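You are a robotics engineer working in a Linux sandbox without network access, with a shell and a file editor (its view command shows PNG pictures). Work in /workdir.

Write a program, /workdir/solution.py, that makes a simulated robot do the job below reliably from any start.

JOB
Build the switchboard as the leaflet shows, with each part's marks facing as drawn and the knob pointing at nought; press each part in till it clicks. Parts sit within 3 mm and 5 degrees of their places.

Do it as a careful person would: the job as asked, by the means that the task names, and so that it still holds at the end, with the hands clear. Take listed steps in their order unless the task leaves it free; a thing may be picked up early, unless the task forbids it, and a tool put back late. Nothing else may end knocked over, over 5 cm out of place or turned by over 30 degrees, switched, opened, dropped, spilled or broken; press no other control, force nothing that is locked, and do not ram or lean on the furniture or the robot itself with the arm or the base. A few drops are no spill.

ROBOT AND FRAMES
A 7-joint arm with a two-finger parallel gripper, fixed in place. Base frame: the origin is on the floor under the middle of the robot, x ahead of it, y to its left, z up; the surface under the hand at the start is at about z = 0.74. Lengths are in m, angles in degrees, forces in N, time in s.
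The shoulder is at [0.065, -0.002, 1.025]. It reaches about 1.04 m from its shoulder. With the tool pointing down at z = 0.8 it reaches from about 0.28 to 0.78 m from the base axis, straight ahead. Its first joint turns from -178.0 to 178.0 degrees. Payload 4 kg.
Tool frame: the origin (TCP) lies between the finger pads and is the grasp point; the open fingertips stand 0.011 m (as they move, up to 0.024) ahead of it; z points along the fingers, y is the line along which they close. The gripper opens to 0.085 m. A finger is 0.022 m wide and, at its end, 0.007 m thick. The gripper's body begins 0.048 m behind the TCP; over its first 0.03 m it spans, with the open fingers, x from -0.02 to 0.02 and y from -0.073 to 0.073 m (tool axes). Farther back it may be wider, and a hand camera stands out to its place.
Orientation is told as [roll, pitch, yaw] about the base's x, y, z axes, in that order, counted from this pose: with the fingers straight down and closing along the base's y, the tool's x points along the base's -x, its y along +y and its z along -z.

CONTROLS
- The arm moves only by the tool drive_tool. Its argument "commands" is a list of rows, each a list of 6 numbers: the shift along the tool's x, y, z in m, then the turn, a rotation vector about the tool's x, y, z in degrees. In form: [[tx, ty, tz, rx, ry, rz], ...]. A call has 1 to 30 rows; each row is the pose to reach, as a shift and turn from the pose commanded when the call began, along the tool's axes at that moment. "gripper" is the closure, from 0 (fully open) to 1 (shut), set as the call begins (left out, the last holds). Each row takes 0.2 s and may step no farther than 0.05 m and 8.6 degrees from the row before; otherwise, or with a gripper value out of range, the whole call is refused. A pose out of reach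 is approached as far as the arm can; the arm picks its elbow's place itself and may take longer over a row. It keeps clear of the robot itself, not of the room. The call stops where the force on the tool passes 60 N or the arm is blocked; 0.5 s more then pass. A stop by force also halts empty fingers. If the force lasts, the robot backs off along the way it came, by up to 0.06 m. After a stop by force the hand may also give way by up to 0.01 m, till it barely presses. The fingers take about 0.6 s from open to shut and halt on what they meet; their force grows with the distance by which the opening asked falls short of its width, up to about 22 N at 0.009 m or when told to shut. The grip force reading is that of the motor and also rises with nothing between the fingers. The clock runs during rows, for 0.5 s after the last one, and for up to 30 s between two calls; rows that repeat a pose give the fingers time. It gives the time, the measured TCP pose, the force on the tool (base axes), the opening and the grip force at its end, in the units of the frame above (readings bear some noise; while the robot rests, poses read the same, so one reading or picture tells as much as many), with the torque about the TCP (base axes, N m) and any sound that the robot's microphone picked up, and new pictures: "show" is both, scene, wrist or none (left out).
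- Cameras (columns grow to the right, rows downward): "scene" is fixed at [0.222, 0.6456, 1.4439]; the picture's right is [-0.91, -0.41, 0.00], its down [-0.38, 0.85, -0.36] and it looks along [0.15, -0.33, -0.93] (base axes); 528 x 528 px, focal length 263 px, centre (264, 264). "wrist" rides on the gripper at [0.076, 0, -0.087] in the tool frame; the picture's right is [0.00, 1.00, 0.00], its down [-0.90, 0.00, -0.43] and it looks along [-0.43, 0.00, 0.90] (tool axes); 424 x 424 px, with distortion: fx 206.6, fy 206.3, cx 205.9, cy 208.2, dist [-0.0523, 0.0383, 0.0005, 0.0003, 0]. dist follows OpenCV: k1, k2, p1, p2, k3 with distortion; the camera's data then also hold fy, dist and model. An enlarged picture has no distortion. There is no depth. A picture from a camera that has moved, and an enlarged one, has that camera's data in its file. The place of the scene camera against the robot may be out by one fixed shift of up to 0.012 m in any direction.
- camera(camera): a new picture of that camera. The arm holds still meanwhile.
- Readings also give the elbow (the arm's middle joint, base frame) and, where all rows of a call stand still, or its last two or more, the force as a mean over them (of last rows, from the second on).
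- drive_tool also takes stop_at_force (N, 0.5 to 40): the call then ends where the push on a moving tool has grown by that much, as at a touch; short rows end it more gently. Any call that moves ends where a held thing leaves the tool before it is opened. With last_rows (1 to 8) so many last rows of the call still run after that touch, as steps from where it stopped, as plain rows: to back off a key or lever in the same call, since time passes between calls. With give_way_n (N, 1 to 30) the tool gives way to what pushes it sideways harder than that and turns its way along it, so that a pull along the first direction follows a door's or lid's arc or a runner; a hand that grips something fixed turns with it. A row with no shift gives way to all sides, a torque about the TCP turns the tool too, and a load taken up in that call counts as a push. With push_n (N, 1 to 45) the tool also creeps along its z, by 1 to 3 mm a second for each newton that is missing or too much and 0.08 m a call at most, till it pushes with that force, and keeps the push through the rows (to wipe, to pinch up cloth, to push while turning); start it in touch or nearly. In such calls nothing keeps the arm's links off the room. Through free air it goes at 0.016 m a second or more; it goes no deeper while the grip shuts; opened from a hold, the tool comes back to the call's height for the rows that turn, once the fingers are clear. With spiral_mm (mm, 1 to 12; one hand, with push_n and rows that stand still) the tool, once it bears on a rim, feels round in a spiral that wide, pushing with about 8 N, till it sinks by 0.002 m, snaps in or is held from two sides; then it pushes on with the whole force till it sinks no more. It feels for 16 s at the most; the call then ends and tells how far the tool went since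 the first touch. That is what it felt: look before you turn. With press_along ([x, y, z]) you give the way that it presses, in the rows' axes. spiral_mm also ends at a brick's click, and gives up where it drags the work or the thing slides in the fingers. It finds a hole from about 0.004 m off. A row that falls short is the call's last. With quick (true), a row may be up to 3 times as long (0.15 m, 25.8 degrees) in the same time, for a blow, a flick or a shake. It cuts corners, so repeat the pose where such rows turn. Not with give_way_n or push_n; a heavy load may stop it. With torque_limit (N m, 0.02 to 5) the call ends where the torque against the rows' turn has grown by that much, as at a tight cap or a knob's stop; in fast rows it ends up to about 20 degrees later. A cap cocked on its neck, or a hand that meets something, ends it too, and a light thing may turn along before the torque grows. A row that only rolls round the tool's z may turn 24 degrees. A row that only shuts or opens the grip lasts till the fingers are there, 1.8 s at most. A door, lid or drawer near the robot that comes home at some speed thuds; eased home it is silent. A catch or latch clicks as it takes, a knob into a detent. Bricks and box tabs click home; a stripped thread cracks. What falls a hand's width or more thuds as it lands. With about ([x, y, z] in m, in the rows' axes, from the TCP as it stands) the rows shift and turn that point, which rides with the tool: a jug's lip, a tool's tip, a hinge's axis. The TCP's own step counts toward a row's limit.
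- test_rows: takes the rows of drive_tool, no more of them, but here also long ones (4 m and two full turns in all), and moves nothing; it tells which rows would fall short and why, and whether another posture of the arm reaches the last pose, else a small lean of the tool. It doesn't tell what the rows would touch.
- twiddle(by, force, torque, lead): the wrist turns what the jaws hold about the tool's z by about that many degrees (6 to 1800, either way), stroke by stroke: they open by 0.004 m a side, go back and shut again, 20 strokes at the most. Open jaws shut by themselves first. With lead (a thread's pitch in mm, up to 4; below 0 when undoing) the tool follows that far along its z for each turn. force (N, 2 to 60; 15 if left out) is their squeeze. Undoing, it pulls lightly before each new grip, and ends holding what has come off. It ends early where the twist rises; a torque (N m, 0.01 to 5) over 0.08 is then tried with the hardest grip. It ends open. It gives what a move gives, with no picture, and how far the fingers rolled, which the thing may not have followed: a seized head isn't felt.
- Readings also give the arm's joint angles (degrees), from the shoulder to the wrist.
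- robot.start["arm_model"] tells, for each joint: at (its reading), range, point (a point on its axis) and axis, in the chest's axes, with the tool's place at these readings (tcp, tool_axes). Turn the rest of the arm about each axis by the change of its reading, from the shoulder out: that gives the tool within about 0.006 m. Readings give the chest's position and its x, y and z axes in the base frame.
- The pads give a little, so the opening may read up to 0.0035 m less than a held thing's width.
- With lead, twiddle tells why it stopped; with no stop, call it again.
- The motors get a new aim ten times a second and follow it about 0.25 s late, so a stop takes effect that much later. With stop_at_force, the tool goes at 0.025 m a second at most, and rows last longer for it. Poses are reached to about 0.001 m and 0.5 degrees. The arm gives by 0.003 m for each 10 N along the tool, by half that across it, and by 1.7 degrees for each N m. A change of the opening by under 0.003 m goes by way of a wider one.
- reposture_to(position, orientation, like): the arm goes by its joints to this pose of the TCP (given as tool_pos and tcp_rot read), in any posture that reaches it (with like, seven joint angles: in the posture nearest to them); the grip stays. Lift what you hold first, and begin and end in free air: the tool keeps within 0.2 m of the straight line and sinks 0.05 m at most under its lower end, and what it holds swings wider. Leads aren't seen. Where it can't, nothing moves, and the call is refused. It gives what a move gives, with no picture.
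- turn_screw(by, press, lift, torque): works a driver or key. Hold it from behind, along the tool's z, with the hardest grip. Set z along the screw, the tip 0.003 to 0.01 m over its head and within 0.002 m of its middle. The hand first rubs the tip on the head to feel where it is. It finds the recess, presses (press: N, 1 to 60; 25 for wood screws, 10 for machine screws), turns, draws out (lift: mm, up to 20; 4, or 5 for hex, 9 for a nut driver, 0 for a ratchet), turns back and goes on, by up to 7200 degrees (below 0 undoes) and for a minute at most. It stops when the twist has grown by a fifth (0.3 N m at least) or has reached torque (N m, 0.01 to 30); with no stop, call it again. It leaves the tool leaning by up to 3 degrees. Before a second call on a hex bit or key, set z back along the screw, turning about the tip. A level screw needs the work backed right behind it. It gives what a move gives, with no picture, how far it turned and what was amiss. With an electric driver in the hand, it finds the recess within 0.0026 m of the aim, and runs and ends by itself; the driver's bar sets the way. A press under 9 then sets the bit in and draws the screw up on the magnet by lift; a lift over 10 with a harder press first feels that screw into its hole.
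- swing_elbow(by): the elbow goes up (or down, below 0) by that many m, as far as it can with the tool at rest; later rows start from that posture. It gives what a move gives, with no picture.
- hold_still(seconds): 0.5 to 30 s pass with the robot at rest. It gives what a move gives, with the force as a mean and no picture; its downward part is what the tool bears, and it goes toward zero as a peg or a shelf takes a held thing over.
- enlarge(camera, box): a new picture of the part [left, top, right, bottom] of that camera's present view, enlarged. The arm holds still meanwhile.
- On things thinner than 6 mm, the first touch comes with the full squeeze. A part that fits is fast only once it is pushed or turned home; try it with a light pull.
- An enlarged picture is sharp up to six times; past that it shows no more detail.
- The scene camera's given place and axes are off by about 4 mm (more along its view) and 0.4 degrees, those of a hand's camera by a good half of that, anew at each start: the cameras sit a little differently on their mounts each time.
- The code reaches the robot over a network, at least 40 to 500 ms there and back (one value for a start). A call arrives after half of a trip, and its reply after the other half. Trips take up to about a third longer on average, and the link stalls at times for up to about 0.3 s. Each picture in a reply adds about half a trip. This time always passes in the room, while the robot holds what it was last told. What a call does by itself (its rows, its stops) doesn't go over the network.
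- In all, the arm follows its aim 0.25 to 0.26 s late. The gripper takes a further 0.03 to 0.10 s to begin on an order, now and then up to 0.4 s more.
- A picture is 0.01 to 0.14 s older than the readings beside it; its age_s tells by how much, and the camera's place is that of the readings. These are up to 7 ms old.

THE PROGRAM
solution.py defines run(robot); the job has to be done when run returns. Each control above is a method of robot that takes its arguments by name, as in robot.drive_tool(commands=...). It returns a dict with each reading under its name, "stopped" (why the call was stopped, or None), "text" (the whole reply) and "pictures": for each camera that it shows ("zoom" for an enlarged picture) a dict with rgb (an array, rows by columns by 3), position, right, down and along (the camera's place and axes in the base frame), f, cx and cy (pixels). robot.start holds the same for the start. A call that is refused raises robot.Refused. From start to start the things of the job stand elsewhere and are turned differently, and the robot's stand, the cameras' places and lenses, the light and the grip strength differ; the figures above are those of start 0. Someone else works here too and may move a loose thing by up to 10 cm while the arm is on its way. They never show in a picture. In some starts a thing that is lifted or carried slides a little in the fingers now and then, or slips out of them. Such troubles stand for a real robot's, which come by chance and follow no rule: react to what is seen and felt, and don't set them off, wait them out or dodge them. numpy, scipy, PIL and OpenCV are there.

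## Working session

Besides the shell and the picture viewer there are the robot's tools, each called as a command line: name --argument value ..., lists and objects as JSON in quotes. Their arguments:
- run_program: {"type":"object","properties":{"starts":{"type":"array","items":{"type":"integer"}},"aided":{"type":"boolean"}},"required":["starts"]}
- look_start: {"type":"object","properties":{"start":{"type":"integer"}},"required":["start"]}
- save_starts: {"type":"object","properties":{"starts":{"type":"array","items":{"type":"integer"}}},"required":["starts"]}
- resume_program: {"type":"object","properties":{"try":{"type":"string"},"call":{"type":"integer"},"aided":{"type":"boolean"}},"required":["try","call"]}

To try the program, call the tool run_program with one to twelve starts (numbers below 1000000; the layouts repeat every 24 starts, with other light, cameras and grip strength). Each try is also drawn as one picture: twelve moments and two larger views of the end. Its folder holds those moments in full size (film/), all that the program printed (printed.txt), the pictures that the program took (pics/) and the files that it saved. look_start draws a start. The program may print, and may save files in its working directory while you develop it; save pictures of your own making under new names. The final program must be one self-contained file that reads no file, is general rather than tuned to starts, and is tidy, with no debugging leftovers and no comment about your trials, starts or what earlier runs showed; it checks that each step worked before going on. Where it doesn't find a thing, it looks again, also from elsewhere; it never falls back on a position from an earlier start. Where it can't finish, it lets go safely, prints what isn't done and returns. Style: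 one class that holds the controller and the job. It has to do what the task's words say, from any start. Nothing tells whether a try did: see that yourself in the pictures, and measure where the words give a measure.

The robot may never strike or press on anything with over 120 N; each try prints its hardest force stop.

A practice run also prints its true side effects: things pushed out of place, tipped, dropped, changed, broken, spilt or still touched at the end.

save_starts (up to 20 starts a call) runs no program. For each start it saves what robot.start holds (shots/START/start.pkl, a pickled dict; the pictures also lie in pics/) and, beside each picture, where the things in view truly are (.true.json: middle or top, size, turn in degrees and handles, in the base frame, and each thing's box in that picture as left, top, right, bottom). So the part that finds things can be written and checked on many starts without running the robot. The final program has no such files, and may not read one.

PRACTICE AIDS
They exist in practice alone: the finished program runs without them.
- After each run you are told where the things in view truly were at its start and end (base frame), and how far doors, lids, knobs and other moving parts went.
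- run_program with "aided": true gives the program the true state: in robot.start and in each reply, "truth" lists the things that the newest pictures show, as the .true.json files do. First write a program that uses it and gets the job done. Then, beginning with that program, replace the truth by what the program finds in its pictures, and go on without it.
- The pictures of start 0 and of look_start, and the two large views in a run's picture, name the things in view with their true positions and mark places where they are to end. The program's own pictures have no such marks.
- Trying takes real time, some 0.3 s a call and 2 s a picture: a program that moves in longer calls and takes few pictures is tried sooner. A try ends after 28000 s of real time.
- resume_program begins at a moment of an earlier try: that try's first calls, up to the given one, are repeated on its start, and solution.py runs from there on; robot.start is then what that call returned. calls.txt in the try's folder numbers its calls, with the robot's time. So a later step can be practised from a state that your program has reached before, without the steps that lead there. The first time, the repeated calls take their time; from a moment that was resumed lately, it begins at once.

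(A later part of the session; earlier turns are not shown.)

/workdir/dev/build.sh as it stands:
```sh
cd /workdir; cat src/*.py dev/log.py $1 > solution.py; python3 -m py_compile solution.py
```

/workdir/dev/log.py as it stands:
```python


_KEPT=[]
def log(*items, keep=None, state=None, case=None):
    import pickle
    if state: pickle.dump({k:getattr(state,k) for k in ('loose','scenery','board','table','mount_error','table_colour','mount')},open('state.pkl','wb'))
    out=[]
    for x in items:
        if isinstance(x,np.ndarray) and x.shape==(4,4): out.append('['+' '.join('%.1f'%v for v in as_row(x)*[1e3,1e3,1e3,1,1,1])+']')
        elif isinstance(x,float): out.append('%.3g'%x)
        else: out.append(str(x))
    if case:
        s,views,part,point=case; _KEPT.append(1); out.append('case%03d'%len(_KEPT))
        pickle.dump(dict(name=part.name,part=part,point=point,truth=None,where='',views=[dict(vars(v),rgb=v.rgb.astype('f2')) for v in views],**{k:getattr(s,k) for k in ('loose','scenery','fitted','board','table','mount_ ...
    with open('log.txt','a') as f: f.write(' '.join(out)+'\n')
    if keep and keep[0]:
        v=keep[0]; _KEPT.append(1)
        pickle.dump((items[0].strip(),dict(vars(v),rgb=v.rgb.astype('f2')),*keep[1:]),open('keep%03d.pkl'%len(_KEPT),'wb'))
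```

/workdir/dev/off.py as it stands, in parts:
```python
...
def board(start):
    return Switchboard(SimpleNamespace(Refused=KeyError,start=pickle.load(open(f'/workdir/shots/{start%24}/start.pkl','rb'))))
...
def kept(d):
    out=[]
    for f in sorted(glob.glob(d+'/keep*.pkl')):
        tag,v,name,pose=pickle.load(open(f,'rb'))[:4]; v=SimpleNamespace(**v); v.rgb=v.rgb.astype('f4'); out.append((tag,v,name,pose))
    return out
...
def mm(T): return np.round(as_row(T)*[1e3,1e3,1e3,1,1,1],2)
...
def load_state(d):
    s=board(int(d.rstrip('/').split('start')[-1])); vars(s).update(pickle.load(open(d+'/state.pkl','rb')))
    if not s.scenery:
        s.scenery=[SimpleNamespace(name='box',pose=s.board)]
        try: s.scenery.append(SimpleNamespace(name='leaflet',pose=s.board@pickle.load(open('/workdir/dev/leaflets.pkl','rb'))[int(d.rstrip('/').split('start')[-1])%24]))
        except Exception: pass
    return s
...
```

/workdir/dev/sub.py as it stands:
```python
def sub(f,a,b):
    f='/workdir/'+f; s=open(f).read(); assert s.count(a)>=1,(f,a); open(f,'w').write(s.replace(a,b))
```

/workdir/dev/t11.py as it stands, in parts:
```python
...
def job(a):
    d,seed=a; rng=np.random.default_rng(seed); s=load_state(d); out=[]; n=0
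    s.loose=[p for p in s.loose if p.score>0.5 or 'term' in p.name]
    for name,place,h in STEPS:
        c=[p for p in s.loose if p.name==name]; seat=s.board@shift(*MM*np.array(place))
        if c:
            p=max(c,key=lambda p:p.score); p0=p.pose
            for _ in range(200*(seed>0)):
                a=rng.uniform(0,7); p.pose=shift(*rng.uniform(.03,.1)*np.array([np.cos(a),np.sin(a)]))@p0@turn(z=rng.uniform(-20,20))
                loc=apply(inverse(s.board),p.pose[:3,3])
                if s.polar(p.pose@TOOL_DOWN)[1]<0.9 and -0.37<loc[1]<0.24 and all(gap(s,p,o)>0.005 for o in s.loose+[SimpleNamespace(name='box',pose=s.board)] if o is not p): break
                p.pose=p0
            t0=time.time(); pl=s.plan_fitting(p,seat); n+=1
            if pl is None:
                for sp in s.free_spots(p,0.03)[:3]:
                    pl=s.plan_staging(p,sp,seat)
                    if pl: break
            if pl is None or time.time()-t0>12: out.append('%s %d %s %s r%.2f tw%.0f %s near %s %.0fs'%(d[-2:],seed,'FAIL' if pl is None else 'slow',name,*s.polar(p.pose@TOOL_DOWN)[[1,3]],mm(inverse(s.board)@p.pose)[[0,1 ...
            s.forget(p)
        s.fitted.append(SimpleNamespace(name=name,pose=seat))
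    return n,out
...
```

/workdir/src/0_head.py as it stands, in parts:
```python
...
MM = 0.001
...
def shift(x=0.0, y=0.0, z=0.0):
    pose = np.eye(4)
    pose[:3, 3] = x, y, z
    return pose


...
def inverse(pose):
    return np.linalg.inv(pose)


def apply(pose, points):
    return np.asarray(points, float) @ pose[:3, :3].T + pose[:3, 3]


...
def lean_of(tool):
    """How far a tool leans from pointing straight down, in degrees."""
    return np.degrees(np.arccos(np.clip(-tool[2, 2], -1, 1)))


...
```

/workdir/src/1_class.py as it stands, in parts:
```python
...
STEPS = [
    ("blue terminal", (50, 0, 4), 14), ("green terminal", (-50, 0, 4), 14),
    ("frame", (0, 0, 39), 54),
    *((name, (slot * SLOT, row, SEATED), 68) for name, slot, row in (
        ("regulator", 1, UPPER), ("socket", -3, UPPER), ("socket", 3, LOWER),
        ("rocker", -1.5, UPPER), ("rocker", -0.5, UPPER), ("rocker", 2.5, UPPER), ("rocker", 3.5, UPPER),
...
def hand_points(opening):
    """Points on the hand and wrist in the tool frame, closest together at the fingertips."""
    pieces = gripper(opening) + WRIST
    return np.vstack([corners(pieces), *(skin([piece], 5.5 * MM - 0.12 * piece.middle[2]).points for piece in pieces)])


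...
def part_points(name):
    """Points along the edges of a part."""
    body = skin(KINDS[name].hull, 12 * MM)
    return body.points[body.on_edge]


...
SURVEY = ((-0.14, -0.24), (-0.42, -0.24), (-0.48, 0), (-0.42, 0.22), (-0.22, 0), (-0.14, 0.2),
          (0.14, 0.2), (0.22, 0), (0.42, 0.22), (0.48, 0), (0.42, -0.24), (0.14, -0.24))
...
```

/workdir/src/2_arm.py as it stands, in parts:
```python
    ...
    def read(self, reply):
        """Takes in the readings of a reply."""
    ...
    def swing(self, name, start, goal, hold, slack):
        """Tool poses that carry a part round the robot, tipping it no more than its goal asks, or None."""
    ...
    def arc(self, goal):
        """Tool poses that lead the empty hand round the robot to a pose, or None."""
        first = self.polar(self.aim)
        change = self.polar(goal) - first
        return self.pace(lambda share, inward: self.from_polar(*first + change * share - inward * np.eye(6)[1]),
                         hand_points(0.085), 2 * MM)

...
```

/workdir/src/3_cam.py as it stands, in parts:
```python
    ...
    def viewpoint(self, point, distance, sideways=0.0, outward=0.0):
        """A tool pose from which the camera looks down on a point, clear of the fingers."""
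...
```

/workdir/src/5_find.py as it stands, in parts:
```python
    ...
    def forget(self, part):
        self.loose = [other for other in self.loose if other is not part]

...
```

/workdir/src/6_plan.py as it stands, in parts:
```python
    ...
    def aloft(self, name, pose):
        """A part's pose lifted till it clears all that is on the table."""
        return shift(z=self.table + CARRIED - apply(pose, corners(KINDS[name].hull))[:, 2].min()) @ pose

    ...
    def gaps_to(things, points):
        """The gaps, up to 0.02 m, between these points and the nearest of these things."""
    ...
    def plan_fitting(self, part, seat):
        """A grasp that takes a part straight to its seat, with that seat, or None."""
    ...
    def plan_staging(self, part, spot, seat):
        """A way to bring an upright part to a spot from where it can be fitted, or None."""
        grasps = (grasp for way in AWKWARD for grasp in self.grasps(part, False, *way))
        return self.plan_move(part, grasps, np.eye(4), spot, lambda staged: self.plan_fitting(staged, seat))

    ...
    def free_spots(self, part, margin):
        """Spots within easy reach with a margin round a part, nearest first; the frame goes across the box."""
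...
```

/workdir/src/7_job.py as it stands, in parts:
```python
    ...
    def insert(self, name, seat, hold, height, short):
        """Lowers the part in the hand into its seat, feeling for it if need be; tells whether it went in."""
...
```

```bash
cd /workdir
cat > dev/t30.py <<'EOF'
"""gap to the leaflet along planned carries, planned with and without the leaflet"""
exec(open('dev/off.py').read())
from multiprocessing import Pool
def job(d):
    out=[]
    for use in (0,1):
        s=load_state(d); leaf=[s.scenery[1]]
        if not use: s.scenery=s.scenery[:1]
        s.loose=[p for p in s.loose if p.score>0.5 or 'term' in p.name]
        res=[]
        for name,place,h in STEPS:
            seat=s.board@shift(*MM*np.array(place))
            c=[p for p in s.loose if p.name==name]
            if c:
                p=max(c,key=lambda p:p.score)
                for k in range(2):
                    pl=s.plan_fitting(p,seat); fin=pl is not None
                    if pl is None:
                        for sp in s.free_spots(p,0.03)[:3]:
                            pl=s.plan_staging(p,sp,seat)
                            if pl: break
                    g,goal=pl
                    path=s.swing(name,s.aloft(name,p.pose@g.skew),s.aloft(name,goal),g.hold,8*MM)
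                    gp=min(s.gaps_to(leaf,apply(t@inverse(g.hold),part_points(name))).min() for t in path)
                    gh=min(s.gaps_to(leaf,apply(t,hand_points(0.085))).min() for t in path)
                    if min(gp,gh)<0.0199 or len(path)>44: res.append('%s%d part %.0f hand %.0f n%d'%(name[:5],k,gp*1e3,gh*1e3,len(path)))
                    if fin: break
                    p.pose=goal
                s.forget(p)
            s.fitted.append(SimpleNamespace(name=name,pose=seat))
        out.append(res)
    return d[-9:],out
if __name__=='__main__':
    ds=[d[:-10] for p in sys.argv[1:] for d in sorted(glob.glob(p+'/state.pkl'))]
    for d,o in Pool(2).map(job,ds,1):
        if o[0] or o[1]: print(d,int(d.split('t')[-1])%24,'without:',o[0],'| with:',o[1])
EOF
time python3 dev/t30.py 'runs/032_*' 'runs/029_*'
```

```text
_start100 4 without: ['frame0 part -6 hand 20 n16'] | with: ['frame0 part 18 hand 20 n20']
_start102 6 without: ['frame0 part 14 hand 20 n18', 'usb0 part 20 hand 20 n46'] | with: ['frame0 part 14 hand 20 n18', 'usb0 part 20 hand 20 n46']
_start110 14 without: ['usb0 part 20 hand 20 n46'] | with: ['usb0 part 20 hand 20 n46']
real	3m58.402s
user	7m29.302s
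sys	0m0.155s
```

```bash
cd /workdir; cat > dev/t31.py <<'EOF'
"""survey / leaflet viewpoints with the leaflet known, and the empty hand's arcs between them"""
exec(open('dev/off.py').read())
for d in sorted(glob.glob('runs/032_*')+glob.glob('runs/029_*')):
    s=load_state(d); leaf=[s.scenery[1]]; miss=[]; prev=None; worst=1; leans=[]
    full=s.scenery; s.scenery=full[:1]
    P=apply(s.board,[0,0.3,0]); lv=[s.viewpoint(P,0.48,*l) for l in ((0,0),(20,0),(-20,0),(0,35))]
    lg=[None if p is None else round(1e3*s.gaps_to(leaf,apply(p,hand_points(0.085))).min()) for p in lv]
    s.scenery=full; prev=lv[0]
    for x,y in SURVEY:
        p=s.viewpoint(apply(s.board,[x,y,0]),0.4)
        if p is None: miss.append((x,y)); continue
        s.aim=prev; path=s.arc(p)
        if path is None: miss.append(('arc',x,y))
        else: worst=min(worst,min(s.gaps_to(leaf,apply(t,hand_points(0.085))).min() for t in path))
        prev=p; leans.append(int(lean_of(p)))
    print(d[-3:],int(d.split('t')[-1])%24,'leafviews',lg,int(lean_of(lv[0])),'z %.2f'%lv[0][2,3],'miss',miss,'worst %.0f'%(worst*1e3),max(leans))
EOF
time python3 dev/t31.py
```

```text
t88 16 leafviews [20, 20, 20, 20] 24 z 1.09 miss [] worst 20 24
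t89 17 leafviews [20, 20, 20, 20] 24 z 1.09 miss [] worst 20 24
t90 18 leafviews [20, 20, 20, 20] 27 z 1.08 miss [] worst 20 32
t91 19 leafviews [20, 20, 20, 20] 24 z 1.09 miss [] worst 20 27
t92 20 leafviews [20, 20, 20, 20] 27 z 1.08 miss [] worst 20 32
t93 21 leafviews [20, 20, 20, 20] 24 z 1.09 miss [] worst 20 24
t94 22 leafviews [20, 20, 20, 20] 27 z 1.08 miss [] worst 20 27
t95 23 leafviews [20, 20, 20, 20] 24 z 1.09 miss [] worst 20 27
t96 0 leafviews [20, 20, 20, 20] 27 z 1.08 miss [] worst 20 32
t97 1 leafviews [20, 20, 20, 20] 24 z 1.09 miss [] worst 20 24
t98 2 leafviews [20, 20, 20, 20] 24 z 1.09 miss [] worst 20 24
t99 3 leafviews [20, 20, 20, 20] 24 z 1.09 miss [] worst 20 27
100 4 leafviews [20, 20, 20, 20] 24 z 1.09 miss [] worst 20 27
101 5 leafviews [20, 20, 20, 20] 24 z 1.09 miss [] worst 20 24
102 6 leafviews [20, 20, 20, 20] 24 z 1.09 miss [] worst 20 27
103 7 leafviews [20, 20, 20, 20] 24 z 1.09 miss [] worst 20 27
104 8 leafviews [20, 20, 20, 20] 24 z 1.09 miss [] worst 20 24
105 9 leafviews [20, 20, 20, 20] 24 z 1.09 miss [] worst 20 27
106 10 leafviews [20, 20, 20, 20] 24 z 1.09 miss [] worst 20 27
107 11 leafviews [20, 20, 20, 20] 27 z 1.08 miss [] worst 20 32
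108 12 leafviews [20, 20, 20, 20] 24 z 1.09 miss [] worst 20 32
109 13 leafviews [20, 20, 20, 20] 24 z 1.09 miss [] worst 20 24
110 14 leafviews [20, 20, 20, 20] 24 z 1.09 miss [] worst 20 24
111 15 leafviews [20, 20, 20, 20] 24 z 1.09 miss [] worst 20 24
real	0m10.206s
user	0m10.324s
sys	0m0.052s
```

```bash
cd /workdir; python3 dev/ls.py runs/029_start98; ls runs/029_start98 | grep -v keep; ls runs/029_start98/film; python3 - <<'EOF'
import glob,numpy as np
from PIL import Image,ImageDraw
fs=sorted(glob.glob('runs/029_start98/film/*.png')); a=Image.open(fs[0]).convert('L'); W,H=a.size; print(W,H)
M=Image.new('RGB',(4*400,3*300))
for i,f in enumerate(fs[:12]):
    b=Image.open(f).convert('L'); im=Image.merge('RGB',(a,b,b)).resize((400,300),Image.LANCZOS); ImageDraw.Draw(im).text((2,2),f[-20:],fill=(255,255,0)); M.paste(im,((i%4)*400,(i//4)*300))
M.save('dev/a.png')
EOF
```

```text
== runs/029_start98
    | MISS None -0.045 0.106 0.027 0.388 -0.266 111.265 out of reach, approached as far as the arm can: row 15 (row 15: joint 6, 7 at it
box [645.2 -50.1 739.8 -0.0 -0.0 -90.0
  weak [('fuse m', 0.59), ('knob', 0.61)] 19
 stage [  0.82 -25.5  -10.33 -21.66] green terminal 0 0.048
   frame 246 0.986 | grip [3.0 2.2 10.4 0.2 -0.5 0.1] -0.042
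   frame 246 0.986 | MISS None -0.005 0.002 0.010 -0.272 -0.300 -0.096 joints allow a turn about the tool's z of: [160.0, -210.0] [19.3, 63.3, -4.5, 34
 stage [  0.85 -17.56  -9.65 -30.51] frame 0 0.042
   frame 316 1 | pre [0.5 -0.8 0.0 0.0 0.0 -0.0] 0.508
   regulator 349 1 | touch [-0.4 -0.6 9.8 0.0 0.2 -0.2] []
   socket 384 1 | touch [0.2 -0.1 9.4 -0.1 0.1 -0.1] []
   socket 420 0.761 | touch [-0.2 -0.1 9.8 0.0 -0.1 0.2] []
   rocker 456 0.722 | touch [-0.6 -0.1 10.1 -0.1 0.0 -0.3] []
   rocker 493 0.802 | touch [-0.2 -0.1 10.0 -0.0 0.0 0.0] []
   rocker 524 0.846 | touch [0.5 -0.2 9.3 -0.0 -0.2 -0.1] []
   rocker 554 0.988 | touch [-0.6 -0.1 9.8 -0.0 0.0 0.0] []
   rocker 585 0.628 | touch [-0.2 0.1 9.8 -0.1 0.1 0.1] []
   usb 620 1 | MISS stopped in row 5: the held thing left the tool; the commanded pose is now the measured one -0.001 -0.001 -0.001 0.200 0.100 0
   usb 620 1 | LOST 636 [81.8 -201.7 123.4 -167.3 -65.8 0.1] ['snap']
   usb 643 1 | touch [0.1 0.0 9.9 -0.0 0.0 0.0] []
   usb 677 0.84 | touch [0.1 -0.5 9.5 -0.0 -0.0 -0.1] []
   bell push 710 | touch [-0.1 0.7 17.4 0.0 0.1 -0.2] []
   bell push 710 | touch [0.1 0.5 10.2 -0.0 0.5 0.0] []
   indicator 755 1 | hand [-0.0 0.1 -0.1 -0.0 -0.0 0.3] 0.537
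   indicator 755 1 | touch [-0.3 -0.0 10.1 -0.0 -0.2 -0.2] []
   fuse module 791 | touch [-0.0 0.3 10.0 0.1 0.0 0.0] []
 stage [  0.79 -16.28  -4.48 -15.36] fuse carrier 0 0.014
    stage [ -2.98   | LOST 852 [-194.8 39.8 119.2 -119.0 -118.6 -16.6] ['snap', 'thud']
    stage [ -2.98   | LOST 852 [-194.8 39.8 119.2 -119.0 -118.6 -16.6] ['snap', 'thud']
    stage [ -2.98   | MISS stopped in row 2: the held thing left the tool; the commanded pose is now the measured one -0.008 0.000 0.026 -0.075 0.100 0.
    stage [ -2.98   | EXAMINE fuse carrier 0.914 [-200.8 199.0 10.6 74.7 1.3 3.2] case044
    stage [ -2.98   | RESCUE fuse carrier [ 11.6 0.74 0.8 171.85 -7.3 -44.08] [18.87 0.6 0.78 71.1 28.38 -9.72] 0.014 0.026 [0. 0. 1.]
   fuse carrier 945 | touch [0.1 0.3 6.5 -0.0 -0.0 -0.2] []
   fuse carrier 945 | touch [0.0 0.1 -4.2 -0.4 -0.2 -0.2] []
 stage [ 0.69 34.81  0.    0.  ] cover 0 0.032
   cover 1.06e+03 0 | DONE
  picks 21 spirals 3
calls.txt
case044.pkl
film
film.png
log.txt
pics
printed.txt
solution.py
state.pkl
00_0s.png
01_48s.png
02_73s.png
03_127s.png
04_183s.png
05_259s.png
06_333s.png
07_469s.png
08_645s.png
09_844s.png
10_944s.png
11_1099s.png
640 400
```

View /workdir/dev/a.png

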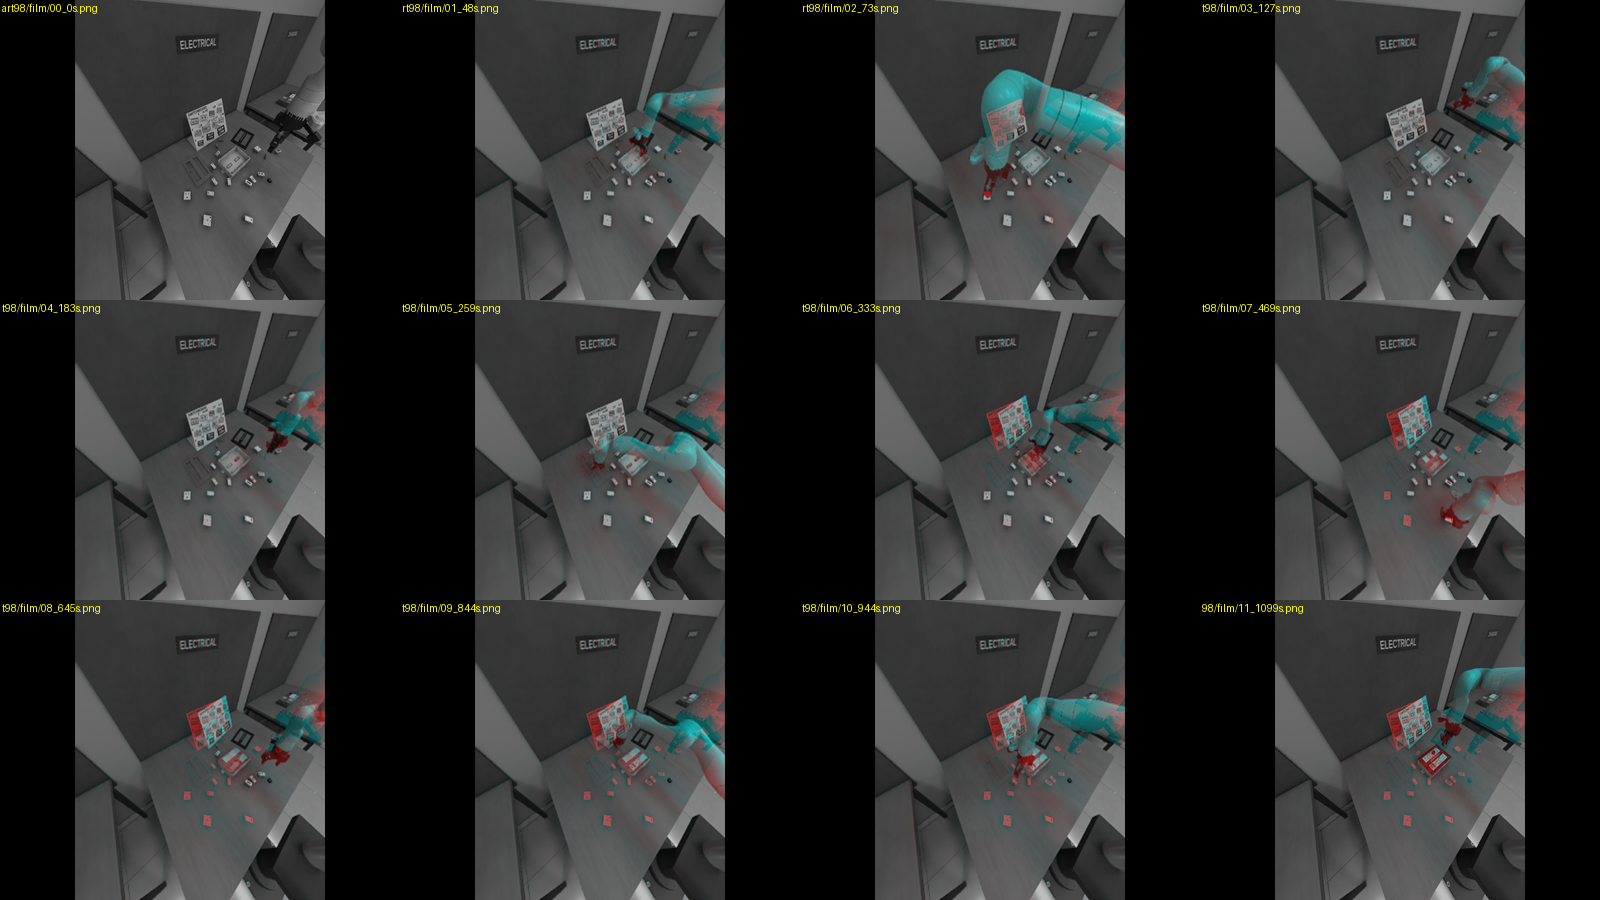

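```bash
cd /workdir; cat > dev/t32.py <<'EOF'
exec(open('dev/off.py').read())
d='runs/029_start98'
K=[k for k in kept(d) if k[2]=='frame' and k[0]=='pre']
for use in (0,1):
  for k in K[1:2]:
    s=load_state(d); leaf=[s.scenery[1]]
    if not use: s.scenery=s.scenery[:1]
    p=[p for p in s.loose if p.name=='frame'][0]; print('was',mm(inverse(s.board)@p.pose)[[0,1,5]],'now',mm(inverse(s.board)@k[3])[[0,1,5]],'leaf',mm(inverse(s.board)@leaf[0].pose)[[0,1,5]]); p.pose=k[3]
    seat=s.board@shift(0,0,0.039)
    pl=s.plan_fitting(p,seat) or s.plan_staging(p,s.free_spots(p,0.03)[0],seat)
    g,goal=pl; path=s.swing('frame',s.aloft('frame',p.pose@g.skew),s.aloft('frame',goal),g.hold,8*MM)
    print(use,[round(1e3*s.gaps_to(leaf,apply(t@inverse(g.hold),part_points('frame'))).min()) for t in path])
EOF
python3 dev/t32.py
python3 - <<'EOF'
import sys; sys.path.insert(0,'dev')
from sub import sub
sub('dev/t11.py',"and -0.37<loc[1]<0.24 and","and -0.37<loc[1]<0.34 and s.gaps_to(s.scenery[1:],apply(p.pose,part_points(name))).min()>0.004 and")
EOF
time timeout 560 python3 dev/t11.py 'runs/032_*' 1 3
```

```text
was [-289.61  147.03   89.13] now [-314.57  230.47   90.6 ] leaf [ 1.7680e+01  3.7968e+02 -2.6000e-01]
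0 [20, 20, 10, -3, 5, 19, 20, 20, 20, 20, 20, 20, 20, 20, 20, 20]
was [-289.61  147.03   89.13] now [-314.57  230.47   90.6 ] leaf [ 1.7680e+01  3.7968e+02 -2.6000e-01]
1 [20, 20, 19, 20, 20, 20, 20, 20, 20, 20, 20, 20, 20, 20, 20, 20, 20, 20, 20, 20]
454
00 2 slow knob r0.66 tw-100 [144.   6. 144.] near [('box', 10)] 21s
03 2 FAIL green terminal r0.69 tw2 [ 142.   37. -113.] near [('cover', 16), ('box', 8)] 33s
real	2m2.357s
user	4m0.711s
sys	0m0.083s
```

```bash
cd /workdir; sh dev/build.sh
```

```text
(no output)
```

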